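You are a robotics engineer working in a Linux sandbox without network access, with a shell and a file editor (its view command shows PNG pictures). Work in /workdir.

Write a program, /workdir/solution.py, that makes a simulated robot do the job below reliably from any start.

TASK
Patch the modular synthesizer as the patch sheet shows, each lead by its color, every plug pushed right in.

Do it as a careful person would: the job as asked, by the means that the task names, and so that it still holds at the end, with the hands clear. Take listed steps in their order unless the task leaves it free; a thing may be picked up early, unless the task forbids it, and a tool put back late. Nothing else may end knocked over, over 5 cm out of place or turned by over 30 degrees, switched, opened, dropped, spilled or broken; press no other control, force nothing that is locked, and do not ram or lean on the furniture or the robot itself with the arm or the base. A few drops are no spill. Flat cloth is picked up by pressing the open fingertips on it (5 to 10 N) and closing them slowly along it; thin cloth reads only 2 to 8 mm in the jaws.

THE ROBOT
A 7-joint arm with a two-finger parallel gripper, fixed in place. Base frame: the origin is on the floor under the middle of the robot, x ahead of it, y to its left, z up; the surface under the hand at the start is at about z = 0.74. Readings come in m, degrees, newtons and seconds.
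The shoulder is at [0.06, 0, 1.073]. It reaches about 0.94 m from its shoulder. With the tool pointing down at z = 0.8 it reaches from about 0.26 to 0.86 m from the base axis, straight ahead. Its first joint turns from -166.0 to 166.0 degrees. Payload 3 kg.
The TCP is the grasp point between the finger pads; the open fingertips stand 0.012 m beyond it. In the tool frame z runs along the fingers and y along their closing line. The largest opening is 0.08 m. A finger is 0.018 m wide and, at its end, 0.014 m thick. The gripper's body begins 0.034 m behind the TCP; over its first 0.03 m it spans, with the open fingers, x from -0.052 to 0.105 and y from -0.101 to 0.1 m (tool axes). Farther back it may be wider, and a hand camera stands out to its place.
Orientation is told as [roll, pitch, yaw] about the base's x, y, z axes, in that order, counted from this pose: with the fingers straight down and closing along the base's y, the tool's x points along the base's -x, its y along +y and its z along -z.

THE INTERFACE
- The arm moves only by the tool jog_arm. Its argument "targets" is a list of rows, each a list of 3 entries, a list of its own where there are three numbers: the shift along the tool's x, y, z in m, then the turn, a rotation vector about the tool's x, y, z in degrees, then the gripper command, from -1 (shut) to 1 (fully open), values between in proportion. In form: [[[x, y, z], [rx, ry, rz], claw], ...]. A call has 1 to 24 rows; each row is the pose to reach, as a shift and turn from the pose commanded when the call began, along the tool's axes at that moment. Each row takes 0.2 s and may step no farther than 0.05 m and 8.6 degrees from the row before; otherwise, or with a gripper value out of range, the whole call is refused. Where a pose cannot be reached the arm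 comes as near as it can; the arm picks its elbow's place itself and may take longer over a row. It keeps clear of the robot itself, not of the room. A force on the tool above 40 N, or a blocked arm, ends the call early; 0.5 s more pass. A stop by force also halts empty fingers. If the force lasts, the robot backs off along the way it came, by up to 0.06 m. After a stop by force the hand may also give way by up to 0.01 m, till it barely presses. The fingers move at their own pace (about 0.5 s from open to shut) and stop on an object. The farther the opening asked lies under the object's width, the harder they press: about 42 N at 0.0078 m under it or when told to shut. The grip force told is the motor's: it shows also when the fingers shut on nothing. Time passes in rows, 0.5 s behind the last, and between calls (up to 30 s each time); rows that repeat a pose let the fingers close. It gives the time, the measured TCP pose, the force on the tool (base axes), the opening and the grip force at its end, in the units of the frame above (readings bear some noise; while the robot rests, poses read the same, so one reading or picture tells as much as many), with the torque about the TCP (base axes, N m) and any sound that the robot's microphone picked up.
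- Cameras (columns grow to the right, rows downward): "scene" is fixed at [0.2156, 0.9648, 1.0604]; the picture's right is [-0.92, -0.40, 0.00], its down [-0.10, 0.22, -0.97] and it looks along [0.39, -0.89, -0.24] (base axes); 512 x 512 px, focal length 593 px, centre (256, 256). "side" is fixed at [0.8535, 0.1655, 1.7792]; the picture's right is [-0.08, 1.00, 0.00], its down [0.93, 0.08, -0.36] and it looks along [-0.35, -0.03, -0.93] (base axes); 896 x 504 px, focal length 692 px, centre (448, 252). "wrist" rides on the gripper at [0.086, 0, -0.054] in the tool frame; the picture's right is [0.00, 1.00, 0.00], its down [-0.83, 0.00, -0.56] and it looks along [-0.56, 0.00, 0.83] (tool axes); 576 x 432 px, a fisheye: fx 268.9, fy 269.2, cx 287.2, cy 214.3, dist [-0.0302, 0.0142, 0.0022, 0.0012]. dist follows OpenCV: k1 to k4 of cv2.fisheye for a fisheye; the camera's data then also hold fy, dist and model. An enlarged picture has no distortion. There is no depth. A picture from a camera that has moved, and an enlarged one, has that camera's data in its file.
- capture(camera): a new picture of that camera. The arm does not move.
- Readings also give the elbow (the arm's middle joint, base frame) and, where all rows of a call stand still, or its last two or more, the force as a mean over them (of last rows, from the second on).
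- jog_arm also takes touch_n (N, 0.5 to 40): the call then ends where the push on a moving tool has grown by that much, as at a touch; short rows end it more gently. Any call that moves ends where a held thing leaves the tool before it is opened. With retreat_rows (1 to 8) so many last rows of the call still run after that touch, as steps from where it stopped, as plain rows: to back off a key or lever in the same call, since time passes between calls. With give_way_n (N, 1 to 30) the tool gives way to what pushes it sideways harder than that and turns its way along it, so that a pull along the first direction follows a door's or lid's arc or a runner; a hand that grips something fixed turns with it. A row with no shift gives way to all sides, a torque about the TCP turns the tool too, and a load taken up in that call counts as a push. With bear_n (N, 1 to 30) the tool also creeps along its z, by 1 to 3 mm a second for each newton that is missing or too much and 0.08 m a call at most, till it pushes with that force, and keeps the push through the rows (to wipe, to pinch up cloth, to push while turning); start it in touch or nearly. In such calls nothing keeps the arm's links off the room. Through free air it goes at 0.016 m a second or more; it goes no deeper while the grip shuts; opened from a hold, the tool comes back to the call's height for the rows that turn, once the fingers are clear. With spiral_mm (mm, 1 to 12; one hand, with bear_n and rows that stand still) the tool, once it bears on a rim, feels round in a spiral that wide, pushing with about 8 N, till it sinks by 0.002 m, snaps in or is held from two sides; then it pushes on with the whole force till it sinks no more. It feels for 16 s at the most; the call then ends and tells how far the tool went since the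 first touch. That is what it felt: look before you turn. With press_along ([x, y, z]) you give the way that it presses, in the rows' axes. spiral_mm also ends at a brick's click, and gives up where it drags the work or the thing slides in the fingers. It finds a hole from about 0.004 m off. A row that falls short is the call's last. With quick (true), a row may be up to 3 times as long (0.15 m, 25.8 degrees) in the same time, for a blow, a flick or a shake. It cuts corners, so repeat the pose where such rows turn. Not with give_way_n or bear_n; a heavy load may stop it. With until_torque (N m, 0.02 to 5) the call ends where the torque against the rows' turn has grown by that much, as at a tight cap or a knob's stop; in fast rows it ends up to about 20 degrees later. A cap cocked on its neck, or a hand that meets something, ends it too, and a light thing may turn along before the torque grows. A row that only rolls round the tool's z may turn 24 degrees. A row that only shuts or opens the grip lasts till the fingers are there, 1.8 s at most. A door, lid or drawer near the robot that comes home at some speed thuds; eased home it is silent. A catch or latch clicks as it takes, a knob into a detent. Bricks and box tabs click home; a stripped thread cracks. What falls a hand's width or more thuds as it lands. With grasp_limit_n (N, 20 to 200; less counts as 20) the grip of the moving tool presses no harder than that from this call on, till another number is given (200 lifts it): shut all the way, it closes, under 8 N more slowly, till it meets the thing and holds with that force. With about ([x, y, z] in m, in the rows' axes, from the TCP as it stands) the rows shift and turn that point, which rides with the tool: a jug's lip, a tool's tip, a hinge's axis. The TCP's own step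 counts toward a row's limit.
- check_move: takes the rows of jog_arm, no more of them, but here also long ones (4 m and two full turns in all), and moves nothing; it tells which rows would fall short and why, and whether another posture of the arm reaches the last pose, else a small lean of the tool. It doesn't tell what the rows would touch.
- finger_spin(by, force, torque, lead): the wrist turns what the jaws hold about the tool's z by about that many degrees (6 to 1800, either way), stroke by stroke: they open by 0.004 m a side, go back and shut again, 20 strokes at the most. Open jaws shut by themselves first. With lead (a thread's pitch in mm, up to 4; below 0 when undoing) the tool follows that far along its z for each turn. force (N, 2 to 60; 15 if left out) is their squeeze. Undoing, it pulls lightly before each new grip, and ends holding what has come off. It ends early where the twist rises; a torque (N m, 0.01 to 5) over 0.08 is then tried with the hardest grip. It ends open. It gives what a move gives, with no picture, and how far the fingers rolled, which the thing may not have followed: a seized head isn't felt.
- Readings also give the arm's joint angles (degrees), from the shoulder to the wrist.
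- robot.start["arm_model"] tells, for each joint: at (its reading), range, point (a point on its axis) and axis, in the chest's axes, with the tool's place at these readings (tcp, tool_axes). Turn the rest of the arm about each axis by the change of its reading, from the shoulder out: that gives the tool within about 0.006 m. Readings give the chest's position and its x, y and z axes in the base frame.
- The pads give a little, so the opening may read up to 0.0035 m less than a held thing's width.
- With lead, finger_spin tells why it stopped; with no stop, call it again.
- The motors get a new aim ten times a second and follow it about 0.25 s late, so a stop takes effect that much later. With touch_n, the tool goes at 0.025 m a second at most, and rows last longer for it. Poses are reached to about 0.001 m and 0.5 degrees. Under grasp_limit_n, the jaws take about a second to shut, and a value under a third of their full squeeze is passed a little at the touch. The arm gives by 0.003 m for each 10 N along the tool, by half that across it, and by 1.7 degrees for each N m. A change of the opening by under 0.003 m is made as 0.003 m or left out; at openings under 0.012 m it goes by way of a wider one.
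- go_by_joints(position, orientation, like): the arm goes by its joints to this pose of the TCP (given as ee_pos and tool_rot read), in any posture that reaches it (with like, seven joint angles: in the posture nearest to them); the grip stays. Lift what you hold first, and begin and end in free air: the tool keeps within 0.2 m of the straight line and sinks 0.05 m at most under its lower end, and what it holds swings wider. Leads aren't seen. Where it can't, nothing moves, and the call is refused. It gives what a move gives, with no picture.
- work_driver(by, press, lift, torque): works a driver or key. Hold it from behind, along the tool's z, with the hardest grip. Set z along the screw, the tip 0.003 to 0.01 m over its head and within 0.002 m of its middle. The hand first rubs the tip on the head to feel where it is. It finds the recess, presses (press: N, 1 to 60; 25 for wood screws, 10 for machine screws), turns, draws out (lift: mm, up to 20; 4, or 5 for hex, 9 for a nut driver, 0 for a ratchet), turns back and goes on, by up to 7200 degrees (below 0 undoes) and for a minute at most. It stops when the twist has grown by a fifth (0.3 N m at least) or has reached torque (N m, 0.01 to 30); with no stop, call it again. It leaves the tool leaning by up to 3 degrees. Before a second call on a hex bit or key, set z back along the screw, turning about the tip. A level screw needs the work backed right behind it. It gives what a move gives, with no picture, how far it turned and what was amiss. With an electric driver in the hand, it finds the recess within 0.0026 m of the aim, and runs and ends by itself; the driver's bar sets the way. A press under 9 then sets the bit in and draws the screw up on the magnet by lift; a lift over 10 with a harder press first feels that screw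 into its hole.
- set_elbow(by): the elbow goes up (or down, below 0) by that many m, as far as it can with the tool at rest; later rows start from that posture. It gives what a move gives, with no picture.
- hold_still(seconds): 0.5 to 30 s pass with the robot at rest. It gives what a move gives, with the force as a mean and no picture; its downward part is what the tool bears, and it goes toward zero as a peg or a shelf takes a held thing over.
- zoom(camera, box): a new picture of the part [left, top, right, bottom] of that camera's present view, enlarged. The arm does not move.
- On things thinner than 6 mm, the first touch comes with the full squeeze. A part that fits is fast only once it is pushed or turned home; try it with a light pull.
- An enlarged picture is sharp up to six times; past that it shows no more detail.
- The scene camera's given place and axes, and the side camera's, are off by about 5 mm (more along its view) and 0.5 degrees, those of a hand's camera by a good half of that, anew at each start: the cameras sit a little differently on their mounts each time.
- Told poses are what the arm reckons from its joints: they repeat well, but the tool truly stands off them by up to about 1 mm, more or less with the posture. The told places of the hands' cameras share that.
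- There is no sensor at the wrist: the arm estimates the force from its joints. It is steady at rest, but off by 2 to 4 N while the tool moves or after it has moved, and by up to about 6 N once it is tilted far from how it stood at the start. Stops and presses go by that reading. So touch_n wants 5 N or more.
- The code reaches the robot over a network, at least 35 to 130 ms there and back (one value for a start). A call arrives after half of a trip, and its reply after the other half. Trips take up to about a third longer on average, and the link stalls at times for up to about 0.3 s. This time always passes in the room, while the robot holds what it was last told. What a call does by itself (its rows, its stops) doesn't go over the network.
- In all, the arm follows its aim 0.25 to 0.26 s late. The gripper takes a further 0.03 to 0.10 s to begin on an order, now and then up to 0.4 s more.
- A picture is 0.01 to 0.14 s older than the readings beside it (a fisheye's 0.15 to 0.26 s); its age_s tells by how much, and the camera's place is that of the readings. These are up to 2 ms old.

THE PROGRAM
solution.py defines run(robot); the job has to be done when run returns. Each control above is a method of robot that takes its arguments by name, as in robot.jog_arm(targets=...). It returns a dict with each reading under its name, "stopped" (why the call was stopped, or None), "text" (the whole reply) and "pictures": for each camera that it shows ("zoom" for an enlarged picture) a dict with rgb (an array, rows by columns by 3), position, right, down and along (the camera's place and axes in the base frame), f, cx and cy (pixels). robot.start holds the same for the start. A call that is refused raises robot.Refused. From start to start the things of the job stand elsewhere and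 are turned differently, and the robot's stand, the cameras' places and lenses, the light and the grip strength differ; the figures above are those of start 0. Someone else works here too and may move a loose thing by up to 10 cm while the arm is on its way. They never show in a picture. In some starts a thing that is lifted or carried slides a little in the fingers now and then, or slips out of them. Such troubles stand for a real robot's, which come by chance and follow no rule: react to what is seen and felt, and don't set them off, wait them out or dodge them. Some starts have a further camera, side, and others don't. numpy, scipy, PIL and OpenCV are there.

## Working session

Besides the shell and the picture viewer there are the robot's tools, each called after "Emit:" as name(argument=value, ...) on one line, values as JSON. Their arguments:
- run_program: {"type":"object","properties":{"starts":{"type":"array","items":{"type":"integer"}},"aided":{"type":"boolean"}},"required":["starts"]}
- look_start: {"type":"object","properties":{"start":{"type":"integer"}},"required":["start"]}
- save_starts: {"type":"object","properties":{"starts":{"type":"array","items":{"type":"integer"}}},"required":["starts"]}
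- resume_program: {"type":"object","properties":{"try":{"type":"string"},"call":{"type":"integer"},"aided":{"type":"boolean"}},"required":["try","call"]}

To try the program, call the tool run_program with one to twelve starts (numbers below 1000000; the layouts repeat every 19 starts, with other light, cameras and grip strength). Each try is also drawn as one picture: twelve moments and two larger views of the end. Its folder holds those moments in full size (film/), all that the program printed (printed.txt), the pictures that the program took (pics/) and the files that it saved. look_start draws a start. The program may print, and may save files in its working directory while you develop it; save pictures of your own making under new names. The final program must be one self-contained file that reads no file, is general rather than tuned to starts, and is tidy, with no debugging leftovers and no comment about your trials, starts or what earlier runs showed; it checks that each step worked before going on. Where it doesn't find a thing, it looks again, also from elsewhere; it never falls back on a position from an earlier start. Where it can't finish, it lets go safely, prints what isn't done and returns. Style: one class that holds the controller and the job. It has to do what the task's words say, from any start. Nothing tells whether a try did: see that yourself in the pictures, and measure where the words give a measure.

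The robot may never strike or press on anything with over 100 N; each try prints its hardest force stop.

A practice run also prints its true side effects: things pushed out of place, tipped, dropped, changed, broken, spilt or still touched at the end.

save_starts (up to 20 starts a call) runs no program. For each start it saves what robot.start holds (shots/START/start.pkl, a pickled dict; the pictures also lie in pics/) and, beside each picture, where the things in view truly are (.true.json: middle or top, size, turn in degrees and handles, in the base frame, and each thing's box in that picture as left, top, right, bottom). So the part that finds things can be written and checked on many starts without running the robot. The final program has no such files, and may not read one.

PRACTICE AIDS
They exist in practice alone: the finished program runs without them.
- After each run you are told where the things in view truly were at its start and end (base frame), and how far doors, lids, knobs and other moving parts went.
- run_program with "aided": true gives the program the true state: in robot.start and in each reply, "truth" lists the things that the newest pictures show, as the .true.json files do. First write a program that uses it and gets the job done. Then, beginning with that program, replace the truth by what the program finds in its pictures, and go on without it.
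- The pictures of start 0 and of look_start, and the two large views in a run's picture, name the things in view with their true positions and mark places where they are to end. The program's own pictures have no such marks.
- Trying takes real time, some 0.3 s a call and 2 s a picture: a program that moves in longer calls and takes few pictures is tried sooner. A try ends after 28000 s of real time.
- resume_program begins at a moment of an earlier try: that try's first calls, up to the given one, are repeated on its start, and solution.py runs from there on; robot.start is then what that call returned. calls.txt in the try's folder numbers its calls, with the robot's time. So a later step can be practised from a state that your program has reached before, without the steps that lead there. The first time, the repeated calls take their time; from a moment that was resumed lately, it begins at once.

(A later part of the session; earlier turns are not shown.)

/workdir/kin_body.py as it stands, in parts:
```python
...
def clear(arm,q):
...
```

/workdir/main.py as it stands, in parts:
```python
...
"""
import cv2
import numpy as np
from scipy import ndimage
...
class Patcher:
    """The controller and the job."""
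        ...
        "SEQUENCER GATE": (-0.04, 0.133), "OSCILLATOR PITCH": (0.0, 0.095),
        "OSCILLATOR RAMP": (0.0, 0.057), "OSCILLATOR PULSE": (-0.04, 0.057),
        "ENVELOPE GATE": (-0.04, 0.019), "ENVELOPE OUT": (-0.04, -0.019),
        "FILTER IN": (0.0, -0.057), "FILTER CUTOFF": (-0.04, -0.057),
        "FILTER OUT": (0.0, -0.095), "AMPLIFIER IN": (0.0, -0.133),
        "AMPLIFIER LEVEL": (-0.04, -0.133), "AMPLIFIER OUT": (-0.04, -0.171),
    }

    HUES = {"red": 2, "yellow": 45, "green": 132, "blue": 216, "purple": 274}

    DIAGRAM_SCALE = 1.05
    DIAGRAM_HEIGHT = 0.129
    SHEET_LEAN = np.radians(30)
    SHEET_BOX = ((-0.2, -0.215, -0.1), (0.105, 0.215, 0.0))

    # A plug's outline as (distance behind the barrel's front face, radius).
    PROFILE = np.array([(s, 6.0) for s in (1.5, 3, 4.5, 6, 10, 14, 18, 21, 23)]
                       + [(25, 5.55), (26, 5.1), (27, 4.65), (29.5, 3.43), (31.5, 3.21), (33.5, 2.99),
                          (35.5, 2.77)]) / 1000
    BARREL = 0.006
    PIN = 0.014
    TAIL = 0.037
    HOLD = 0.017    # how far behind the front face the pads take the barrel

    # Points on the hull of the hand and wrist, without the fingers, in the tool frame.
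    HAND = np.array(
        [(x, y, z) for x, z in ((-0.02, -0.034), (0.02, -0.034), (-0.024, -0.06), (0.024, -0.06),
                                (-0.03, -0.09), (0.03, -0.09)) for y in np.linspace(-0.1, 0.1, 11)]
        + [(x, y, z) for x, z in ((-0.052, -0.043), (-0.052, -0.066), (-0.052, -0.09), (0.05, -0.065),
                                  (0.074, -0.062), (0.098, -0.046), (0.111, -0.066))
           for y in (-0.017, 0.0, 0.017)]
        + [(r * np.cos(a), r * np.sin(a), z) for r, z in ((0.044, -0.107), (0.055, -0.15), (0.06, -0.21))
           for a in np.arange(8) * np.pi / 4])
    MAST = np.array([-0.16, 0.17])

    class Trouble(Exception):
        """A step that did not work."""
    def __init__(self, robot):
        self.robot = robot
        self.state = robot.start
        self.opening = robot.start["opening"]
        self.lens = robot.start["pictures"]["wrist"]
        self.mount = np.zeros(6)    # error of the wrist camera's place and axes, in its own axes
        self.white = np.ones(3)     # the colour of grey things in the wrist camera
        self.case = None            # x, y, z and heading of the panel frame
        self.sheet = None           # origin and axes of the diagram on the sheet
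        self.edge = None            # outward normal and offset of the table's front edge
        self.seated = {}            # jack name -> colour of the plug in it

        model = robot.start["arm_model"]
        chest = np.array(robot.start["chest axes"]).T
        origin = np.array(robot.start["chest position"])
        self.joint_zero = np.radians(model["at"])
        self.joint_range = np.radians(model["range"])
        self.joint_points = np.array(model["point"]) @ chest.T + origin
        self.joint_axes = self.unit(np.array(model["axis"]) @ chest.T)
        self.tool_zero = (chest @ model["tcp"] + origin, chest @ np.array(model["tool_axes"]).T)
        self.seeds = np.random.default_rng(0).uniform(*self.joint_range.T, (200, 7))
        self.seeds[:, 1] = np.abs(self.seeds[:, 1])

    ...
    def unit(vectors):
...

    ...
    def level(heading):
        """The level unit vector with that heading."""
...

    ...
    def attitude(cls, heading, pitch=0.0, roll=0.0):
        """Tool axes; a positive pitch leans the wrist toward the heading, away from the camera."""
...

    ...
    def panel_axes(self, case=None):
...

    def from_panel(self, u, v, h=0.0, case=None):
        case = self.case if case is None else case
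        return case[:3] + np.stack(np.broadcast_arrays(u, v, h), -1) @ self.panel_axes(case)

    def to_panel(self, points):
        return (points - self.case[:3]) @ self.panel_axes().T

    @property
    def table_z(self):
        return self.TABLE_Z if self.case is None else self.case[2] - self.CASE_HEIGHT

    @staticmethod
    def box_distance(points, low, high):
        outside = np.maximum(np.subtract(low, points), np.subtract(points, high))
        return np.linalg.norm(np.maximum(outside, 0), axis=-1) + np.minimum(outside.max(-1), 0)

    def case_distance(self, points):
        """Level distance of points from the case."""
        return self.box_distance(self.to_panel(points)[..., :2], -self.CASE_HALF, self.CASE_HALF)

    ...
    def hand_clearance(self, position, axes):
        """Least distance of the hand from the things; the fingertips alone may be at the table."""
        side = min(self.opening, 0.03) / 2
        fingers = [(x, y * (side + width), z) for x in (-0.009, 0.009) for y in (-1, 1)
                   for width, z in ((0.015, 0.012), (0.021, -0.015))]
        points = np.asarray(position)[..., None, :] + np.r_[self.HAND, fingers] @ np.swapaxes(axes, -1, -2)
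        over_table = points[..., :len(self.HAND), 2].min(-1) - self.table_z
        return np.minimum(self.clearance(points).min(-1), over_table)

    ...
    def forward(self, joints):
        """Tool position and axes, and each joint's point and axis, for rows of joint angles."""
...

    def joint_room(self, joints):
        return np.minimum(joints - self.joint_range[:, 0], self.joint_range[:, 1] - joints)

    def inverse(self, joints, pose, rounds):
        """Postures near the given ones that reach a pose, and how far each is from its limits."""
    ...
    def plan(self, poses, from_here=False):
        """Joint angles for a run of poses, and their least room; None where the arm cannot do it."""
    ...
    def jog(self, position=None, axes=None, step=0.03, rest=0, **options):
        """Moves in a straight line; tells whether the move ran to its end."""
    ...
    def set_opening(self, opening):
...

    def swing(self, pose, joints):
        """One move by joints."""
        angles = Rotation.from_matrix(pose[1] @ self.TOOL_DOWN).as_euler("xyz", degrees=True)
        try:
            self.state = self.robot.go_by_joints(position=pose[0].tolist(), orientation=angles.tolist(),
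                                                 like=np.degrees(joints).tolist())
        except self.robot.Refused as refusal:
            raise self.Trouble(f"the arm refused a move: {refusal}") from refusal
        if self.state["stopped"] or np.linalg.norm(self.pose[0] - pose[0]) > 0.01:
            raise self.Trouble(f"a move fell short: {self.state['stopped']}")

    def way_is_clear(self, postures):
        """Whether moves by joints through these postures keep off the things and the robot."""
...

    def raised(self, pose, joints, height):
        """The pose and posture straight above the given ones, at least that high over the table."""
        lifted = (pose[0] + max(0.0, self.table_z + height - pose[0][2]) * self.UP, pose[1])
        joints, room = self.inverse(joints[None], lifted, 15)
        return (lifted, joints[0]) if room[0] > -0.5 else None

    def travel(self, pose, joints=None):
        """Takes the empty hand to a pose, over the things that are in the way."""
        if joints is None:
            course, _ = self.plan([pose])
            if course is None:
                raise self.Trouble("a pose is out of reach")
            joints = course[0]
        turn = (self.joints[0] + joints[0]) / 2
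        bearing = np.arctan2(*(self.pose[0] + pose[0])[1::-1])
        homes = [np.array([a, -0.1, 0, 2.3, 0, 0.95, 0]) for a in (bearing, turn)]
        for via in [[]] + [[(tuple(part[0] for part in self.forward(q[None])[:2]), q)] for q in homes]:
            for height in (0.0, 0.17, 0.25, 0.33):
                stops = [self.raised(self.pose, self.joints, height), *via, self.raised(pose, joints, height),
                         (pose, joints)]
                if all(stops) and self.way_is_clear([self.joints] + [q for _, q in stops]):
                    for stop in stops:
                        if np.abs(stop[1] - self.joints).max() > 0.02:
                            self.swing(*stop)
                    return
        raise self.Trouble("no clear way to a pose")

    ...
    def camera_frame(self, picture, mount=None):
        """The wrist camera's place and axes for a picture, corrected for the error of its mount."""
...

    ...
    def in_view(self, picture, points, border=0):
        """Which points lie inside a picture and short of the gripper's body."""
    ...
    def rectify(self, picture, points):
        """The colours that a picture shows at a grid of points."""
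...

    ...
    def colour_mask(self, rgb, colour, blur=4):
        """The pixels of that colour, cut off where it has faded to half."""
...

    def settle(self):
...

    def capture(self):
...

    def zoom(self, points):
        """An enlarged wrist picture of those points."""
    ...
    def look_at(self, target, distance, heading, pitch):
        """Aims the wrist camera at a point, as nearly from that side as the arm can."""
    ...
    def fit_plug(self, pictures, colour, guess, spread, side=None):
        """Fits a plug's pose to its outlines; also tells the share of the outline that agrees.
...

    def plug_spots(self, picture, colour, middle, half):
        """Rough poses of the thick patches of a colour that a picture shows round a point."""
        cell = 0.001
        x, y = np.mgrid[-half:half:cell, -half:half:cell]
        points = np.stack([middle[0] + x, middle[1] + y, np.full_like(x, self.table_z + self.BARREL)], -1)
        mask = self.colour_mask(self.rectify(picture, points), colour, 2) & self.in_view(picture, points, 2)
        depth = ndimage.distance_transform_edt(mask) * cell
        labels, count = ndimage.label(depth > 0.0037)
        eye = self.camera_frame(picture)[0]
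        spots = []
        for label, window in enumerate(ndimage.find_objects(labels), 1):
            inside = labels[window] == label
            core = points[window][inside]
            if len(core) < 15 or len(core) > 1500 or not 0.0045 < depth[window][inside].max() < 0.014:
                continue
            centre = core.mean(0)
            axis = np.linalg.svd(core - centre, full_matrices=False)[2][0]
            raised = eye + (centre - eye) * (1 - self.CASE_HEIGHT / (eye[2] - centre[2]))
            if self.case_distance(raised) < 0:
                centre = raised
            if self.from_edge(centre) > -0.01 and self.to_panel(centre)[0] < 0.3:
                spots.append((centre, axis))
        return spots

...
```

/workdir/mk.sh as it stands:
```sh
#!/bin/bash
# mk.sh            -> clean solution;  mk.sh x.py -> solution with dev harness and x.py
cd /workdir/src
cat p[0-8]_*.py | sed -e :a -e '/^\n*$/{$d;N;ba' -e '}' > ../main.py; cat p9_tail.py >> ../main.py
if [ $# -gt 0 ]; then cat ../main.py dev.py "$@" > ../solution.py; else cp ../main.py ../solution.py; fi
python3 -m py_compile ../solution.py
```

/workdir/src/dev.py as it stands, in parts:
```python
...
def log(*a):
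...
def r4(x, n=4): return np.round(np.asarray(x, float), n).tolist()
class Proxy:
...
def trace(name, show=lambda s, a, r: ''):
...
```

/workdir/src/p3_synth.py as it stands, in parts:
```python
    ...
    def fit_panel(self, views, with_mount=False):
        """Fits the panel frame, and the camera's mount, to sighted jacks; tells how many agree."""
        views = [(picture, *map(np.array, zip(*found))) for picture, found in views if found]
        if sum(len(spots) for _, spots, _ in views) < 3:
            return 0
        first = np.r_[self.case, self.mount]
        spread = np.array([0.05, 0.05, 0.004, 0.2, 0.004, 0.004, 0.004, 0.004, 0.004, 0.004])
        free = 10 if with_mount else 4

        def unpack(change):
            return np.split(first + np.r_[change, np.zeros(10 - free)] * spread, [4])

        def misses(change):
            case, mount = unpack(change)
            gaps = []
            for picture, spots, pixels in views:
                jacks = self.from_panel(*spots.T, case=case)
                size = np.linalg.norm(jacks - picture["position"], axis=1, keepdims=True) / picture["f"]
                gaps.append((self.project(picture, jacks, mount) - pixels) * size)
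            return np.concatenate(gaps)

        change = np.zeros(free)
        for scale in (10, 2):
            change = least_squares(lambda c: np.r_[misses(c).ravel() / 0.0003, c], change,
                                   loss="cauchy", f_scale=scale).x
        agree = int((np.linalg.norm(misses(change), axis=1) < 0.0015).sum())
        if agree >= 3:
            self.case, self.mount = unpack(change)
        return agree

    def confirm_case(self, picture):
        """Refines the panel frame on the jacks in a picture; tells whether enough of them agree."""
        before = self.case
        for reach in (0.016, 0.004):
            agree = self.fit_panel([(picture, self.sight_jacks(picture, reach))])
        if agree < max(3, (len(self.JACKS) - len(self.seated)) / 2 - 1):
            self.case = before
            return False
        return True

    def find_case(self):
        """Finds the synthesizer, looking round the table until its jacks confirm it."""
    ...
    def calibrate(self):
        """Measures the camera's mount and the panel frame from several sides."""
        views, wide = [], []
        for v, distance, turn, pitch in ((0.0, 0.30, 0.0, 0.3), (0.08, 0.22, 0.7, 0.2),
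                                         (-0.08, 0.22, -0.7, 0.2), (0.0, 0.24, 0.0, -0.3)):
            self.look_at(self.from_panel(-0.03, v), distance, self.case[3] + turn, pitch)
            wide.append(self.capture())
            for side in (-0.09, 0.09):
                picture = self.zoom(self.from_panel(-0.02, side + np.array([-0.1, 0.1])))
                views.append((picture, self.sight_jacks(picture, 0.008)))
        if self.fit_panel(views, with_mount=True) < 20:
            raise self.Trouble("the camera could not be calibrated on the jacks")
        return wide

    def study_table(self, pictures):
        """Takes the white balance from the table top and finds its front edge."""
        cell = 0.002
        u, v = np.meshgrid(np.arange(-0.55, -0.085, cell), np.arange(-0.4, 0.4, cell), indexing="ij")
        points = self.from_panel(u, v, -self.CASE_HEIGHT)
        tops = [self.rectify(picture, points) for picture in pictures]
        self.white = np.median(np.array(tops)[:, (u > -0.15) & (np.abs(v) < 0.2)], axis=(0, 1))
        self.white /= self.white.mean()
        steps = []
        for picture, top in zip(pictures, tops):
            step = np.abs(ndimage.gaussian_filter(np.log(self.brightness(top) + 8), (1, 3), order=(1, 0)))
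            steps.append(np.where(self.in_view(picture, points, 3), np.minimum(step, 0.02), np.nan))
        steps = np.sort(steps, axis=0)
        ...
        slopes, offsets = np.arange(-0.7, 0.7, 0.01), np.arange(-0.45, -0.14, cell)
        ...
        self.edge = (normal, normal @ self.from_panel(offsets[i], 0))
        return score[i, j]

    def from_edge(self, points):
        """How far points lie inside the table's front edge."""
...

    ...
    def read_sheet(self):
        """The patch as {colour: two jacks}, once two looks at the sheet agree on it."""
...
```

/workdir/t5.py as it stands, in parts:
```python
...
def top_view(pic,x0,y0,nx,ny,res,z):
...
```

View /workdir/view/m.png

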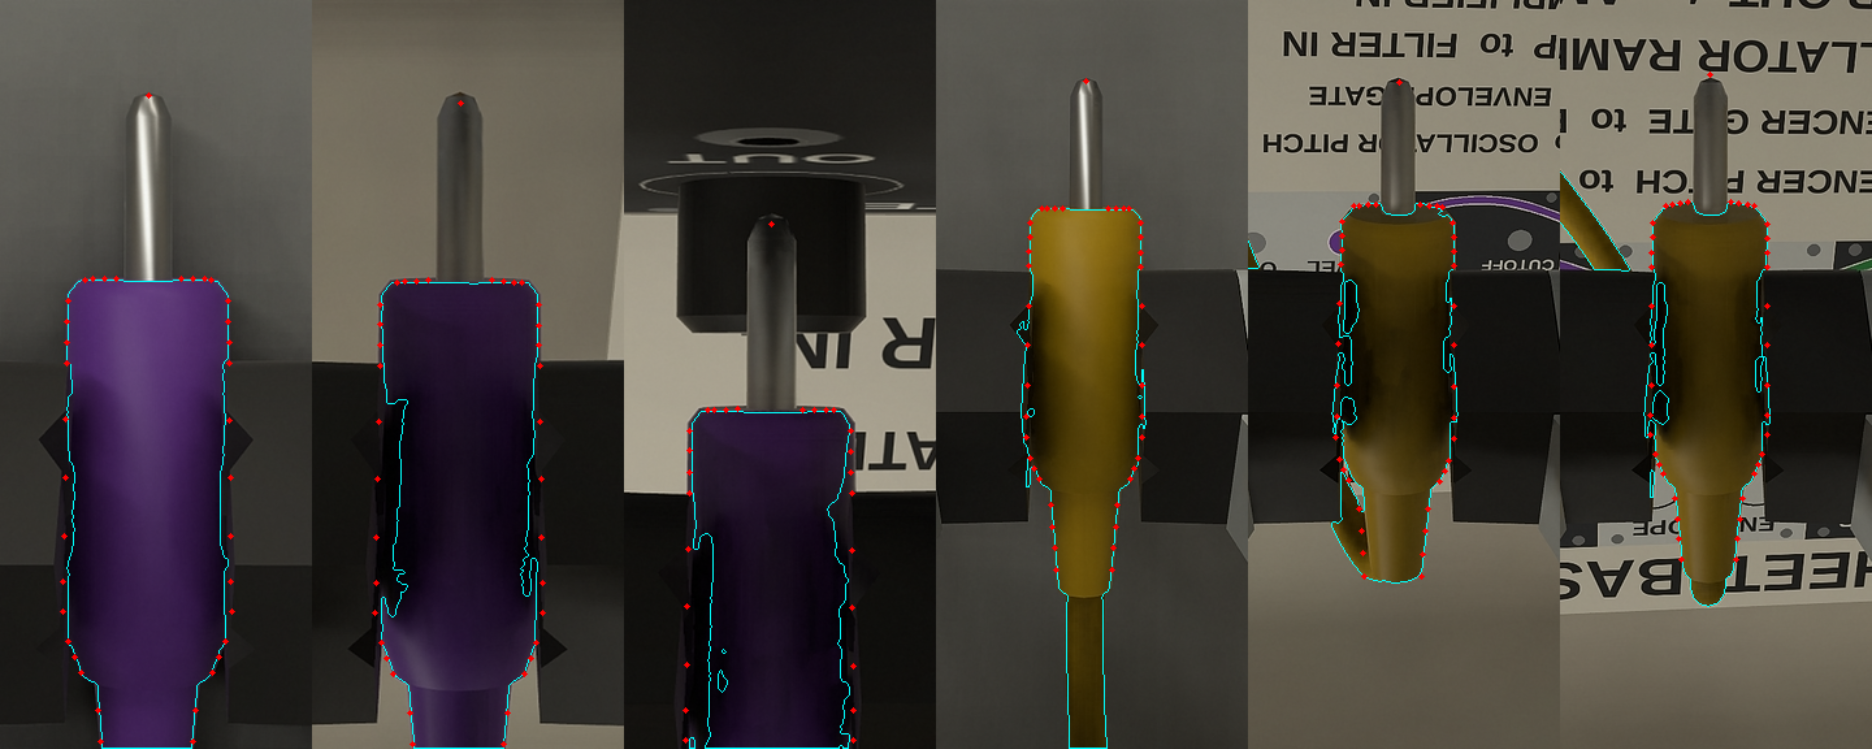

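```bash
cd /workdir/src && python3 - <<'E'
s=open('p0_head.py').read()
s=s.replace('HUES = {"red": 2, "yellow": 45, "green": 132, "blue": 216, "purple": 274}','HUES = {"red": 2, "yellow": 46, "green": 129, "blue": 224, "purple": 269}')
s=s.replace('DIAGRAM_HEIGHT = 0.129','DIAGRAM_HEIGHT = 0.13')
s=s.replace('''    HOLD = 0.017    # how far behind the front face the pads take the barrel
''','''    HOLD = 0.017    # how far behind the front face the pads take the barrel
    SLACK = 0.29    # how far apart a lead's tails may be without pulling on each other
    TILT = np.radians(45)   # the lean of the hand to a plug that it takes for pushing in
    GAP = 0.023     # the opening with which the fingers pass a plug
''')
s=s.replace('''        self.seated = {}            # jack name -> colour of the plug in it
''','''        self.table_z = self.TABLE_Z
        self.seated = {}            # jack name -> colour of the plug in it
        self.last_seen = {}         # colour -> where its loose plugs lay
        self.pulled = {}            # colour -> where plugs were laid after a pull to free the lead
''')
s=s.replace('''    @property
    def table_z(self):
        return self.TABLE_Z if self.case is None else self.case[2] - self.CASE_HEIGHT

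''','')
s=s.replace('''        side = min(self.opening, 0.03) / 2
        fingers = [(x, y * (side + width), z) for x in (-0.009, 0.009) for y in (-1, 1)
                   for width, z in ((0.015, 0.012), (0.021, -0.015))]
''','''        fingers = [(x, side * (self.GAP / 2 + width), z) for x in (-0.009, 0.009) for side in (-1, 1)
                   for width, z in ((0.014, 0.012), (0.019, -0.015))]
''')
s=s.replace("import cv2\n","import itertools\n\nimport cv2\n")
open('p0_head.py','w').write(s)

s=open('p1_arm.py').read()
a=s.index('    def travel(self')
s=s[:a]+'''    def travel(self, pose, joints):
        """Takes the empty hand to a pose and posture, over the things that are in the way."""
        bearing = np.arctan2(*(self.pose[0] + pose[0])[1::-1])
        homes = [np.array([turn, -0.1, 0, 2.3, 0, 0.95, roll]) for turn in (bearing, (self.joints[0] + joints[0]) / 2)
                 for roll in ((self.joints[6] + joints[6]) / 2, 0)]
        for via, height in itertools.product([[]] + [[home] for home in homes], (0.0, 0.17, 0.25, 0.33)):
            stops = [self.joints, self.raised(self.joints, height), *via, self.raised(joints, height), joints]
            if any(stop is None for stop in stops) or not self.way_is_clear(stops):
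                continue
            try:
                for first, last in zip(stops, stops[1:]):
                    parts = int(np.ceil(np.abs(last - first).max() / 1.3 - 0.01))
                    for part in np.linspace(first, last, parts + 1)[1:]:
                        self.swing(pose if np.allclose(part, joints) else self.tool_pose(part), part)
                return
            except self.robot.Refused:
                continue
        raise self.Trouble("there was no clear way for the arm")

    def carry(self, poses, course):
        """Takes the held plug through planned poses, as long as its lead stays slack."""
        for pose, joints in zip(poses, course):
            self.swing(pose, joints)
            if np.linalg.norm(self.state["wrist_force"]) > 14:
                raise self.Trouble("a lead caught on something")

'''
a=s.index('    def raised(self'); b=s.index('    def travel(self')
s=s[:a]+'''    def raised(self, joints, height):
        """The posture that has the tool straight above its place, at least that high over the table."""
        position, axes = self.tool_pose(joints)
        if position[2] > self.table_z + height - 0.01:
            return joints
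        joints, room = self.inverse(joints[None], (np.r_[position[:2], self.table_z + height], axes), 15)
        return joints[0] if room[0] > -0.5 else None

'''+s[b:]
s=s.replace('''    def joint_room(self''','''    def tool_pose(self, joints):
        position, axes, _, _ = self.forward(joints[None])
        return position[0], axes[0]

    def joint_room(self''')
s=s.replace('''        try:
            self.state = self.robot.go_by_joints(position=pose[0].tolist(), orientation=angles.tolist(),
                                                 like=np.degrees(joints).tolist())
        except self.robot.Refused as refusal:
            raise self.Trouble(f"the arm refused a move: {refusal}") from refusal
''','''        self.state = self.robot.go_by_joints(position=pose[0].tolist(), orientation=angles.tolist(),
                                             like=np.degrees(joints).tolist())
''')
open('p1_arm.py','w').write(s)

s=open('p2_cam.py').read()
s=s.replace("< 0.38)","< 0.22)")
open('p2_cam.py','w').write(s)

s=open('p3_synth.py').read()
s=s.replace('''        spread = np.array([0.05, 0.05, 0.004, 0.2,''','''        spread = np.array([0.05, 0.05, 0.003 if self.edge is None else 0.001, 0.2,''')
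s=s.replace('''0.2, 0.004, 0.004, 0.004, 0.004, 0.004, 0.004])''','''0.2] + [0.004] * 6)''')
s=s.replace("(0.0, 0.24, 0.0, -0.3)","(0.0, 0.3, 0.0, -0.25)")
s=s.replace('''jacks")
        return wide
''','''jacks")
        self.table_z = self.case[2] - self.CASE_HEIGHT
        self.study_table(wide)
''')
s=s.replace('''        return score[i, j]
''','')
s=s.replace('''        if agree < max(3, (len(self.JACKS) - len(self.seated)) / 2 - 1):
''','''        free = [spot for name, spot in self.JACKS.items() if name not in self.seated]
        if agree < max(3, 0.4 * self.in_view(picture, self.from_panel(*np.transpose(free)), 20).sum()):
''')
open('p3_synth.py','w').write(s)

s=open('p4_plug.py').read()
a=s.index('    def plug_spots')
s=s[:a]+'''    def top_view(self, picture, middle, half, cell=0.001):
        """A grid of points at the height of lying plugs, their colours, and which of them are in view."""
        x, y = np.mgrid[-half:half:cell, -half:half:cell]
        points = np.stack([middle[0] + x, middle[1] + y, np.full_like(x, self.table_z + self.BARREL)], -1)
        return points, self.rectify(picture, points), self.in_view(picture, points, 2)

    def at_height(self, picture, points, z):
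        """Where the lines of sight to points pass that height."""
        eye = self.camera_frame(picture)[0]
        return eye + (points - eye) * (eye[2] - z) / (eye[2] - points[..., 2:])

    def plug_spots(self, picture, colour, middle):
        """Middle and long axis of the thick patches of a colour that may be loose plugs."""
        points, rgb, seen = self.top_view(picture, middle, 0.33)
        depth = ndimage.distance_transform_edt(self.colour_mask(rgb, colour, 2) & seen)
        labels, _ = ndimage.label(depth > 3.7)
        taken = [self.from_panel(*self.JACKS[name], h) for name, held in self.seated.items() if held == colour
                 for h in (0.005, 0.015, 0.025)]
        spots = []
        for label, window in enumerate(ndimage.find_objects(labels), 1):
            inside = labels[window] == label
            core = points[window][inside]
            if not (15 < len(core) < 1500 and 4.5 < depth[window][inside].max() < 14):
                continue
            centre = core.mean(0)
            axis = np.linalg.svd(core - centre, full_matrices=False)[2][0]
            if any(np.linalg.norm(self.at_height(picture, centre, plug[2]) - plug) < 0.011 for plug in taken):
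                continue
            on_panel = self.at_height(picture, centre, self.case[2] + self.BARREL)
            if self.case_distance(on_panel) < 0:
                centre = on_panel
            if self.from_edge(centre) > -0.01 and self.to_panel(centre)[0] < 0.25:
                spots.append((centre, axis))
        return spots

    def zoom_plug(self, centre):
        return self.zoom(centre + 0.04 * np.r_[np.eye(3)[:2], -np.eye(3)[:2]])

    def plug_at(self, picture, colour, centre, axis):
        """The loose plug that fits a thick patch, whichever way it points, or None."""
        fits = [self.fit_plug([picture], colour, (centre - 0.013 * way, way), (0.005, 0.005, 0.002, 0.3, 0.08))
                for way in (axis, -axis)]
        plug, share = max(fits, key=lambda fit: fit[1])
        return plug if share > 0.65 else None

    def crowding(self, picture, plug):
        """The share of the room for the fingers beside a plug that other plugs and cables take up."""
        front, axis = plug
        along, across = np.mgrid[-11:12, -27:28] * 0.001
        side = self.unit(np.cross(self.UP, axis))
        rgb = self.rectify(picture, front + (self.HOLD + along)[..., None] * axis + across[..., None] * side)
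        taken = np.any([self.colour_mask(rgb, colour, 2) for colour in self.HUES], axis=0)
        return max(taken[across > 0.0095].mean(), taken[across < -0.0095].mean())

    def find_plugs(self, colour, count):
        """The loose plugs of a colour, each with its crowding, and a wide picture of them."""
        places = [self.from_panel(u, v, -self.CASE_HEIGHT) for u, v in (
            (-0.14, 0), (-0.07, -0.33), (-0.07, 0.33), (-0.14, -0.15), (-0.14, 0.15), (0.03, -0.42), (0.03, 0.42),
            (0.0, 0.0))]
        if colour in self.last_seen:
            places.insert(0, np.mean(self.last_seen[colour], axis=0))
        plugs = []
        for place in places:
            try:
                self.look_at(place, 0.32, self.case[3], 0.35)
            except self.Trouble:
                continue
            wide = self.capture()
            if not self.confirm_case(wide) and abs(self.to_panel(place)[1]) < 0.2:
                self.find_case()
                raise self.Trouble("the synthesizer was not where it had been")
            for centre, axis in self.plug_spots(wide, colour, place):
                if any(np.linalg.norm(self.middle(plug) - centre) < 0.011 for plug, _ in plugs):
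                    continue
                picture = self.zoom_plug(centre)
                plug = self.plug_at(picture, colour, centre, axis)
                if plug and all(np.linalg.norm(self.middle(plug) - self.middle(p)) > 0.01 for p, _ in plugs):
                    plugs.append((plug, self.crowding(picture, plug)))
            if len(plugs) >= count:
                self.last_seen[colour] = [self.middle(plug) for plug, _ in plugs]
                return plugs[:count], wide
        raise self.Trouble(f"only {len(plugs)} of {count} loose {colour} plugs were found")

    def caught_at(self, picture, colour):
        """The way out from under the case for a lead that runs up to it, or None."""
        points, rgb, seen = self.top_view(picture, self.case, 0.33, 0.0015)
        mask = self.colour_mask(rgb, colour, 2) & seen
        gap = np.minimum(self.case_distance(points), self.case_distance(self.at_height(picture, points, self.case[2])))
        labels, _ = ndimage.label(mask & (gap > 0), np.ones((3, 3)))
        touching = (np.bincount(labels.ravel())[labels] > 60) & (labels > 0) & (gap < 0.004)
        touching &= self.to_panel(points)[..., 0] < 0.12
        if not touching.any():
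            return None
        u, v, _ = self.to_panel(self.at_height(picture, points[touching], self.case[2] - 0.02)).T
        beside = np.abs(v) - self.CASE_HALF[1] > np.abs(u) - self.CASE_HALF[0]
        outward = np.where(beside[:, None], np.c_[np.full(len(v), -0.4), np.sign(v)], (-1, 0))
        return self.unit(np.r_[self.unit(outward).mean(0), 0]) @ self.panel_axes()

    def stands_in(self, picture, colour, jack):
        """How far a plug of that colour stands proud of a jack, or None if none is seen in it."""
        spot = self.from_panel(*self.JACKS[jack])
        side = np.cross(self.UP, spot - picture["position"])
        (front, _), share = self.fit_plug([picture], colour, (spot, self.UP), (0.004, 0.001, 0.0003, 0.01, 0.005), side)
        return front[2] - spot[2] if share > 0.5 else None

'''
open('p4_plug.py','w').write(s)
E
cat > p5_hand.py <<'E'
    # ------------------------------------------------------------------ taking and laying plugs

    def middle(self, plug):
        return plug[0] + self.HOLD * plug[1]

    def tail(self, plug):
        return plug[0] + self.TAIL * plug[1]

    def lying(self, middle, heading):
        """A plug that lies on the table with its tail toward the heading."""
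        axis = self.level(heading)
        return np.r_[middle[:2], self.table_z + self.BARREL] - self.HOLD * axis, axis

    def grasp_pose(self, plug, pitch, roll=0.0, flip=False):
        """The tool pose that takes a lying plug as low on the pads as the table allows."""
        heading = np.arctan2(plug[1][1], plug[1][0]) + np.pi * flip
        height = 0.012 * np.cos(pitch) + 0.009 * abs(np.sin(pitch)) + 0.018 * abs(roll) - 0.0048
        axes = Rotation.from_rotvec(roll * self.level(heading)).as_matrix() @ self.attitude(heading, pitch)
        return self.middle(plug) + height * self.UP + 0.003 * np.sin(pitch) * self.level(heading), axes

    def above(self, pose, height):
        return pose[0] + height * self.UP, pose[1]

    def is_free(self, poses, margin=0.003):
        return min(self.hand_clearance(*pose) for pose in poses) > margin

    def in_steps(self, poses, step=0.11, turn=0.6):
        """The poses with others between them, near enough for nearly straight moves by joints."""
        return poses[:1] + [part for pair in zip(poses, poses[1:]) for part in self.between(*pair, step, turn)]

    def take(self, colour, plug, grasp, over, joints):
        """Goes over a plug, looks at it again, and grips it; returns the plug as it lay."""
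        self.set_opening(0.05)
        self.travel(over, joints)
        self.settle()
        seen, share = self.fit_plug([self.zoom_plug(self.middle(plug))], colour, plug,
                                    (0.004, 0.004, 0.0007, 0.15, 0.03))
        if share < 0.6 or np.linalg.norm(self.middle(seen) - self.middle(plug)) > 0.008:
            raise self.Trouble("the plug was no longer where it had been")
        if abs(self.middle(seen)[2] - self.table_z - self.BARREL) < 0.0025 and abs(seen[1][2]) < 0.1:
            seen = self.lying(self.middle(seen), np.arctan2(seen[1][1], seen[1][0]))
        goal = self.grasp_pose(seen, *grasp)
        self.opening = self.GAP
        self.jog(*self.above(goal, 0.02), rest=2)
        self.jog(*goal, step=0.003, rest=1, touch_n=8)
        if np.linalg.norm(self.pose[0] - goal[0]) > 0.004:
            raise self.Trouble("something was under the fingers")
        self.set_opening(0.0)
        if not 0.008 < self.state["opening"] < 0.018:
            raise self.Trouble("the fingers did not get the plug")
        return seen

    def lay_down(self, pose):
        """Lowers the held plug to a pose, or till it touches, and lets go."""
        self.jog(*self.above(pose, 0.018))
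        self.jog(*self.above(pose, 0.001), step=0.003, touch_n=7)
        self.set_opening(self.GAP)
        self.jog(self.pose[0] + 0.07 * self.UP)

    def route(self, start, end):
        """The points of a way on the table that leads round the front corners of the case."""
        gaps = self.case_distance(np.linspace(start, end, 20))
        if gaps[0] < 0 or gaps.min() > min(0.035, gaps[0] - 0.002, gaps[-1] - 0.002):
            return [start, end]
        v = max(self.to_panel(np.array([start, end]))[:, 1], key=abs)
        return [start, self.from_panel(-0.135, np.sign(v) * 0.25, -self.CASE_HEIGHT + self.BARREL), end]

    def parking_spots(self, picture, colour, plug, other, cost):
        """Free places for a plug from which it can be taken for pushing in, the best first."""
        points, rgb, seen = self.top_view(picture, self.from_panel(-0.15, 0), 0.6, 0.002)
        taken = np.any([self.colour_mask(rgb, each, 1) for each in self.HUES if each != colour], axis=0)
        room = ndimage.distance_transform_edt(~(taken & seen & (self.case_distance(points) > 0.005))) * 0.002
        points, room = points[::4, ::4].reshape(-1, 3), room[::4, ::4].ravel()
        apart = np.linalg.norm(points - other, axis=1)
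        keep = ((self.from_edge(points) > 0.018) & (self.case_distance(points) > 0.1) & (room > 0.02)
                & (self.to_panel(points)[:, 0] < -0.1) & (apart > 0.06) & (apart < self.SLACK))
        points, room = points[keep], room[keep]
        costs = (cost(points) + 3 * np.maximum(0, 0.05 - room) + 3 * np.maximum(0, 0.04 - self.from_edge(points))
                 + 0.05 * np.linalg.norm(points - self.middle(plug), axis=1))
        spots = []
        for turn in (0.0, -0.45, 0.45, -0.9, 0.9):
            position, axes = self.grasp_pose(self.lying(np.zeros(3), self.case[3] + turn), self.TILT)
            gaps = self.hand_clearance(points * (1, 1, 0) + position, axes) if len(points) else np.zeros(0)
            total = costs + 0.03 * abs(turn) + 6 * np.maximum(0, 0.009 - gaps)
            total += 3 * np.maximum(0, 0.11 - self.to_panel(points)[:, 0] * -1 + 0.08)
            spots += [(total[k], k, turn) for k in np.flatnonzero(gaps > 0.006)]
        tried = []
        for _, k, turn in sorted(spots):
            if all(turn != t or np.linalg.norm(points[k] - p) > 0.04 for p, t in tried):
                tried.append((points[k], turn))
                yield self.lying(points[k], self.case[3] + turn)

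    def plan_shift(self, plug, spot, other, outward):
        """A grasp and a way that take a plug to a spot, first pulling it outward if asked to."""
        pulls = [None] if outward is None else [
            length * Rotation.from_rotvec(turn * self.UP).apply(outward)
            for length in (0.2, 0.15, 0.1, 0.06) for turn in (0, 0.5, -0.5)]
        pulls = [pull for pull in pulls if pull is None or np.linalg.norm(self.tail(plug) + pull - other) < self.SLACK]
        heading = np.arctan2(plug[1][1], plug[1][0])
        grasps = [(pitch, roll, flip) for roll in (0, 0.14, -0.14) for pitch in (0, 0.35, -0.3, 0.7)
                  for flip in (False, True)]
        grasps = [grasp for grasp in grasps
                  if self.is_free([self.grasp_pose(plug, *grasp), self.grasp_pose(spot, *grasp)])]
        for pull, grasp in itertools.product(pulls, grasps[:6]):
            start, end = self.grasp_pose(plug, *grasp), self.grasp_pose(spot, *grasp)
            lead_in = [start] if pull is None else [start, (start[0] + pull + 0.012 * self.UP, start[1])]
            height = max(start[0][2], end[0][2]) + 0.04
            way = [np.r_[point[:2], height] for point in self.route(lead_in[-1][0], end[0])]
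            poses = self.in_steps([(point, start[1] if k < len(way) - 1 else end[1]) for k, point in enumerate(way)])
            if not self.is_free(poses + lead_in):
                continue
            course, room = self.plan([self.above(start, 0.07), *lead_in, *poses, end])
            if room > 0.08:
                return grasp, course[0], pull, poses, course[-len(poses) - 1:-1], end
        return None

    def shift(self, colour, plug, way):
        """Carries a plug low over the table and lays it down."""
        grasp, joints, pull, poses, course, end = way
        self.take(colour, plug, grasp, self.above(self.grasp_pose(plug, *grasp), 0.07), joints)
        if pull is not None:
            self.jog(self.pose[0] + 0.012 * self.UP + 0.1 * pull)
            self.jog(self.pose[0] + 0.9 * pull, step=0.01, touch_n=22)
        self.jog(np.r_[self.pose[0][:2], poses[0][0][2]])
        self.carry(poses[1:], course[1:])
        self.lay_down(end)

E
cat > p6_insert.py <<'E'
    # ------------------------------------------------------------------ pushing plugs in

    def plan_insertion(self, plug, jack, anchor=None):
        """Poses and postures that take a lying plug to a jack, or None.

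        With an anchor, the lead's other end, the way goes up and back first, so that the loop
        comes to lie behind the jacks.
        """
        grasp = self.grasp_pose(plug, self.TILT)
        if not self.is_free([grasp]) or abs(plug[1][2]) > 0.15:
            return None
        tip = (plug[0] - self.PIN * plug[1] - grasp[0]) @ grasp[1]
        u, v = self.JACKS[jack]
        best = (0.06, None)
        for turn in (0.0, 0.3, -0.3, 0.6, -0.6):
            axes = self.attitude(self.case[3] + turn, self.TILT - np.pi / 2)
            home = (self.from_panel(u, v, -self.PIN) - axes @ tip, axes)
            if not self.is_free([home]):
                continue
            hover = self.above(home, self.PIN + 0.05)
            way = [(np.r_[grasp[0][:2], hover[0][2] + 0.02], grasp[1]), self.above(hover, 0.02)]
            if anchor is not None:
                between = (v + self.to_panel(anchor)[1]) / 2
                back = max(b for b in (0.0, 0.06, 0.09, 0.12) if b == 0 or self.is_free(
                    [(self.from_panel(b, between, 0.11), axes)], 0.05))
                way[1:1] = [(self.from_panel(u + back / 2, between, 0.23), axes),
                            (self.from_panel(u + back, between, 0.2), axes),
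                            (self.from_panel(u + back, between, 0.11), axes)]
            poses = self.in_steps(way + [hover])
            course, room = self.plan([home, *poses[::-1], grasp, self.above(grasp, 0.06)])
            if room - 0.05 * abs(turn) > best[0]:
                best = (room - 0.05 * abs(turn), (course[-1], poses, course[-3:0:-1]))
            if best[0] > 0.17:
                break
        return best[1]

    def push_in(self, jack, tip):
        """Feels for the hole with the pin's tip, given in the tool frame, and pushes the plug home."""
        axes = self.pose[1]
        hole = self.from_panel(*self.JACKS[jack])

        def tip_at():
            return self.pose[0] + self.pose[1] @ tip

        def move_tip(point, **options):
            return self.jog(self.pose[0] + point - tip_at(), axes, **options)

        for u, v in ((0, 0), (1.8, 0), (-1.8, 0), (3.6, 0), (-3.6, 0), (0.9, 1.5), (-0.9, -1.5), (-0.9, 1.5),
                     (0.9, -1.5), (5.4, 0), (-5.4, 0)):
            aim = hole + (v * axes[:, 1] - u * self.unit(axes[:, 0] * (1, 1, 0))) / 1000
            move_tip(aim + 0.004 * self.UP, step=0.015, rest=2)
            move_tip(aim + 0.003 * self.UP, rest=2)
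            move_tip(aim - 0.0045 * self.UP, step=0.001, rest=2, touch_n=7)
            if tip_at()[2] < hole[2] - 0.003:
                break
            self.jog(self.pose[0] + 0.006 * self.UP)
        else:
            return False
        for force in (25, 30):
            self.jog(self.pose[0] - 0.02 * self.UP, step=0.001, rest=2, touch_n=force)
            snapped = "heard" in self.state["text"]
            depth = hole[2] - tip_at()[2]
            self.jog(self.pose[0] + 0.00022 * max(0, self.state["wrist_force"][2] - 3) * self.UP, rest=2)
            if snapped and depth > self.PIN - 0.003:
                return True
        return depth > self.PIN - 0.001

    def insert(self, colour, plug, jack, way):
        """Takes a lying plug and pushes it into a jack."""
        joints, poses, course = way
        plug = self.take(colour, plug, (self.TILT,), self.above(self.grasp_pose(plug, self.TILT), 0.06), joints)
        if self.state["opening"] > 0.0125:
            raise self.Trouble("the fingers got more than the plug")
        position, axes = self.pose
        front, axis = (plug[0] - position) @ axes * (1, 0, 1), self.unit(plug[1] @ axes * (1, 0, 1))
        self.jog(position + 0.04 * self.UP)
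        self.carry(poses, course)
        self.settle()
        if not self.confirm_case(self.capture()):
            raise self.Trouble("the jacks were not seen from above them")
        position, axes = self.pose
        held = (position + axes @ front, axes @ axis)
        picture = self.zoom(held[0] + np.outer((-0.022, 0.046), held[1]))
        seen, share = self.fit_plug([picture], colour, held, (0.003, 0.001, 0.0001, 0.005, 0.002), axes[:, 1])
        tip = (seen[0] - self.PIN * seen[1] - position) @ axes
        self.hook(colour, jack, held, seen, share)
        if not self.push_in(jack, tip):
            self.jog(self.pose[0] + 0.05 * self.UP, step=0.005)
            raise self.Trouble("the plug did not go in")
        self.set_opening(self.GAP)
        self.seated[jack] = colour
        position, axes = self.pose
        self.jog(position - 0.04 * axes[:, 2], step=0.01)
        self.settle()
        spot = self.from_panel(*self.JACKS[jack])
        self.proud = self.stands_in(self.zoom(spot + np.outer((-0.01, 0.05), self.UP)), colour, jack)
        self.jog(self.pose[0] - 0.02 * axes[:, 2] + 0.07 * self.UP)

    def hook(self, *a):
        pass

E
cat > p7_job.py <<'E'
    # ------------------------------------------------------------------ the job

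    def advance(self, colour, jacks, drape):
        """One step with a lead: pushes a plug in, or lays one where that can be done from."""
        empty = [jack for jack in jacks if jack not in self.seated]
        found, picture = self.find_plugs(colour, len(empty))
        plugs = [plug for plug, _ in found]
        empty.sort(key=lambda jack: sum(np.linalg.norm(self.from_panel(*self.JACKS[jack]) - p[0]) for p in plugs))
        first = self.from_panel(*self.JACKS[empty[0]])
        pulled = self.pulled.setdefault(colour, [])
        outward = self.caught_at(picture, colour) if len(plugs) == 2 and len(pulled) < 2 else None

        def waiting_cost(points):
            reach = np.linalg.norm((points - first)[..., :2], axis=-1)
            aside = np.abs((points - first) @ self.panel_axes()[1])
            return np.maximum(0, reach - 0.22) * 4 + np.maximum(0, 0.06 - aside) * (len(plugs) - 1) + 0.2 * reach

        if len(plugs) == 1:
            anchor = self.from_panel(*self.JACKS[next(jack for jack in jacks if jack in self.seated)], self.TAIL)
            others = [anchor]
        else:
            anchor, others = None, [self.tail(plug) for plug in plugs[::-1]]
        waits = [np.linalg.norm((self.tail(plug) - first)[:2]) < 0.235 and self.to_panel(self.middle(plug))[0] < -0.13
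                 for plug in plugs]
        if outward is None:
            for k in np.argsort([abs((plug[0] - first) @ self.panel_axes()[1]) for plug in plugs]):
                plug, crowding = found[k]
                if (anchor is not None or waits[1 - k]) and crowding < 0.04 and self.to_panel(plug[0])[0] < -0.08:
                    way = self.plan_insertion(plug, empty[0], anchor if drape else None)
                    if way:
                        return self.insert(colour, plug, empty[0], way)

        def urgency(k):
            if outward is not None:
                return np.linalg.norm(self.middle(plugs[k]) - pulled[-1]) if pulled else -found[k][1]
            ready = waits[k] and found[k][1] < 0.04 and self.is_free([self.grasp_pose(plugs[k], self.TILT)])
            return waiting_cost(self.middle(plugs[k])) - ready - 2 * (found[k][1] > 0.2) - 0.5 * found[k][1]

        for k in sorted(range(len(plugs)), key=urgency, reverse=True):
            def cost(points):
                if outward is None:
                    return waiting_cost(points)
                return np.linalg.norm(points - self.middle(plugs[k]) - 0.08 * outward, axis=-1)

            for spot in itertools.islice(self.parking_spots(picture, colour, plugs[k], others[k], cost), 8):
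                if outward is None and waiting_cost(spot[0]) < 0.15 and not self.plan_insertion(spot, empty[0]):
                    continue
                way = self.plan_shift(plugs[k], spot, others[k], outward)
                if way:
                    self.shift(colour, plugs[k], way)
                    self.last_seen[colour][k] = self.middle(spot)
                    if outward is not None:
                        pulled.append(self.middle(spot))
                    return None
        raise self.Trouble(f"no way was found to take a {colour} plug")

    def recover(self):
        """Lays down what the hand holds and lifts it clear."""
        if self.opening == 0 and self.state["opening"] > 0.005 and self.pose[0][2] > self.table_z + 0.03:
            self.put_back()
        self.set_opening(self.GAP)
        self.jog(np.r_[self.pose[0][:2], max(self.pose[0][2], self.table_z + 0.14)])

    def put_back(self):
        pass

    def survey(self):
        """Finds the synthesizer, reads the sheet and notes where the leads lie."""
        self.find_case()
        self.calibrate()
        patch = self.read_sheet()
        for v in (0.33, -0.33):
            place = self.from_panel(-0.07, v, -self.CASE_HEIGHT)
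            self.look_at(place, 0.36, self.case[3], 0.3)
            picture = self.capture()
            for colour in patch:
                spots = [centre for centre, _ in self.plug_spots(picture, colour, place)
                         if self.to_panel(centre)[0] < 0.08]
                if len(spots) >= 2:
                    self.last_seen[colour] = spots
        return patch

    def run(self):
        patch = self.survey()

        def rank(colour):
            row = min(self.JACKS[jack][0] for jack in patch[colour])
            return -row, min([abs(self.to_panel(p)[1]) for p in self.last_seen.get(colour, [])], default=1)

        order = sorted(patch, key=rank)
        for colour in order:
            for _ in range(10):
                if all(jack in self.seated for jack in patch[colour]):
                    break
                try:
                    self.advance(colour, patch[colour], colour != order[-1])
                except (self.Trouble, self.robot.Refused) as trouble:
                    print(f"{colour} lead: {trouble}")
                    self.recover()
        print(len(self.seated), "seated")
E
cat >> dev.py <<'E'
def pl(s, plug):
    a = plug[1] @ s.panel_axes().T
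    return f"uvh{r4(s.to_panel(s.middle(plug)) * 1000, 1)} hd{np.degrees(np.arctan2(a[1], a[0])):.0f} tl{np.degrees(np.arcsin(a[2])):.0f}"
def true_err(s, colour, plug):
    T = [t for t in (s.robot.truth or []) if t['name'] == colour + ' patch plug']
    if not T: return ''
    c = plug[0] + 0.0115 * plug[1]; t = min(T, key=lambda t: np.linalg.norm(t['centre'] - c))
    return f"err{r4((np.array(t['centre']) - c) @ s.panel_axes().T * 1000, 1)} yaw{t.get('yaw')} tilt{t.get('tilt')}"
trace('find_plugs', lambda s, a, r: (a, [pl(s, p) + f' cr{c:.2f} ' + true_err(s, a[0], p) for p, c in r[0]]))
trace('caught_at', lambda s, a, r: None if r is None else r4(r @ s.panel_axes().T, 2))
trace('take', lambda s, a, r: (a[0], r4(a[2], 2), pl(s, r), true_err(s, a[0], r)))
trace('plan_insertion', lambda s, a, r: (pl(s, a[0]), a[1], r is not None))
trace('plan_shift', lambda s, a, r: (pl(s, a[0]), '->', pl(s, a[1]), r and (r4(r[0], 2), None if r[2] is None else r4(r[2] @ s.panel_axes().T, 2))))
trace('push_in', lambda s, a, r: (a[0], r))
trace('stands_in', lambda s, a, r: (a[1:], r and round(r * 1000, 2)))
trace('plug_at', lambda s, a, r: r and pl(s, r))
trace('read_sheet', lambda s, a, r: r)
trace('advance', lambda s, a, r: '=' * 30)
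def hook(s, colour, jack, held, seen, share):
    log('HELD', colour, jack, pl(s, held), 'seen', pl(s, seen), f'share{share:.2f}', true_err(s, colour, held))
Patcher.hook = hook
def run(robot):
    s = Patcher(Proxy(robot))
    try: s.run()
    finally: log('END', s.robot.t, 'cpu', time.process_time())
E
echo "" > x0.py; /workdir/mk.sh x0.py; wc -l ../main.py
```

```text
1116 ../main.py
```

Emit:
run_program(starts=[7], aided=true)

```text
start 7: the program ran to its end; ended at 264 s after 343 calls; force stops 0; side effects: none; picture: runs/011_start7/film.png
truly, at the start (base frame, m): yellow patch lead middle [0.671, -0.224, 0.743]; yellow patch plug middle [0.563, -0.22, 0.746], turned -82.0 degrees; yellow patch plug middle [0.568, -0.257, 0.746], turned -82.0 degrees; green patch lead middle [0.722, 0.382, 0.743]; green patch plug middle [0.616, 0.401, 0.746], turned -90.0 degrees; green patch plug middle [0.616, 0.363, 0.746], turned -90.0 degrees; red patch lead middle [0.67, -0.292, 0.743]; red patch plug middle [0.562, -0.296, 0.746], turned -78.0 degrees; red patch plug middle [0.57, -0.333, 0.746], turned -78.0 degrees; blue patch lead middle [0.668, 0.278, 0.743]; blue patch plug middle [0.568, 0.235, 0.746], turned -57.0 degrees; blue patch plug middle [0.588, 0.203, 0.746], turned -57.0 degrees; purple patch lead middle [0.785, -0.372, 0.743]; purple patch plug middle [0.68, -0.398, 0.746], turned -66.0 degrees; purple patch plug middle [0.696, -0.433, 0.746], turned -66.0 degrees
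truly, at the end (base frame, m): yellow patch lead middle [0.671, -0.224, 0.743]; yellow patch plug middle [0.563, -0.22, 0.746], turned -82.0 degrees; yellow patch plug middle [0.568, -0.257, 0.746], turned -82.0 degrees; green patch lead middle [0.722, 0.382, 0.743]; green patch plug middle [0.616, 0.401, 0.746], turned -90.0 degrees; green patch plug middle [0.616, 0.363, 0.746], turned -90.0 degrees; red patch lead middle [0.67, -0.292, 0.743]; red patch plug middle [0.562, -0.296, 0.746], turned -78.0 degrees; red patch plug middle [0.57, -0.333, 0.746], turned -78.0 degrees; blue patch lead middle [0.668, 0.278, 0.743]; blue patch plug middle [0.568, 0.235, 0.746], turned -57.0 degrees; blue patch plug middle [0.588, 0.203, 0.746], turned -57.0 degrees; purple patch lead middle [0.785, -0.372, 0.743]; purple patch plug middle [0.68, -0.398, 0.746], turned -66.0 degrees; purple patch plug middle [0.696, -0.433, 0.746], turned -66.0 degrees
blue lead: no way was found to take a blue plug
blue lead: no way was found to take a blue plug
blue lead: no way was found to take a blue plug
blue lead: no way was found to take a blue plug
blue lead: no way was found to take a blue plug
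blue lead: no way was found to take a blue plug
blue lead: no way was found to take a blue plug
blue lead: no way was found to take a blue plug
blue lead: no way was found to take a blue plug
blue lead: no way was found to take a blue plug
yellow lead: no way was found to take a yellow plug
yellow lead: no way was found to take a yellow plug
yellow lead: no way was found to take a yellow plug
yellow lead: no way was found to take a yellow plug
yellow lead: no way was found to take a yellow plug
yellow lead: no way was found to take a yellow plug
yellow lead: no way was found to take a yellow plug
yellow lead: no way was found to take a yellow plug
yellow lead: no way was found to take a yellow plug
yellow lead: no way was found to take a yellow plug
red lead: no way was found to take a red plug
red lead: no way was found to take a red plug
red lead: no way was found to take a red plug
red lead: no way was found to take a red plug
red lead: no way was found to take a red plug
red lead: no way was found to take a red plug
red lead: no way was found to take a red plug
red lead: no way was found to take a red plug
red lead: no way was found to take a red plug
red lead: no way was found to take a red plug
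green lead: no way was found to take a green plug
green lead: no way was found to take a green plug
green lead: no way was found to take a green plug
green lead: no way was found to take a green plug
green lead: no way was found to take a green plug
green lead: no way was found to take a green plug
green lead: no way was found to take a green plug
green lead: no way was found to take a green plug
green lead: no way was found to take a green plug
green lead: no way was found to take a green plug
purple lead: no way was found to take a purple plug
purple lead: no way was found to take a purple plug
purple lead: no way was found to take a purple plug
purple lead: no way was found to take a purple plug
purple lead: no way was found to take a purple plug
purple lead: no way was found to take a purple plug
purple lead: no way was found to take a purple plug
purple lead: no way was found to take a purple plug
purple lead: no way was found to take a purple plug
purple lead: no way was found to take a purple plug
0 seated
```

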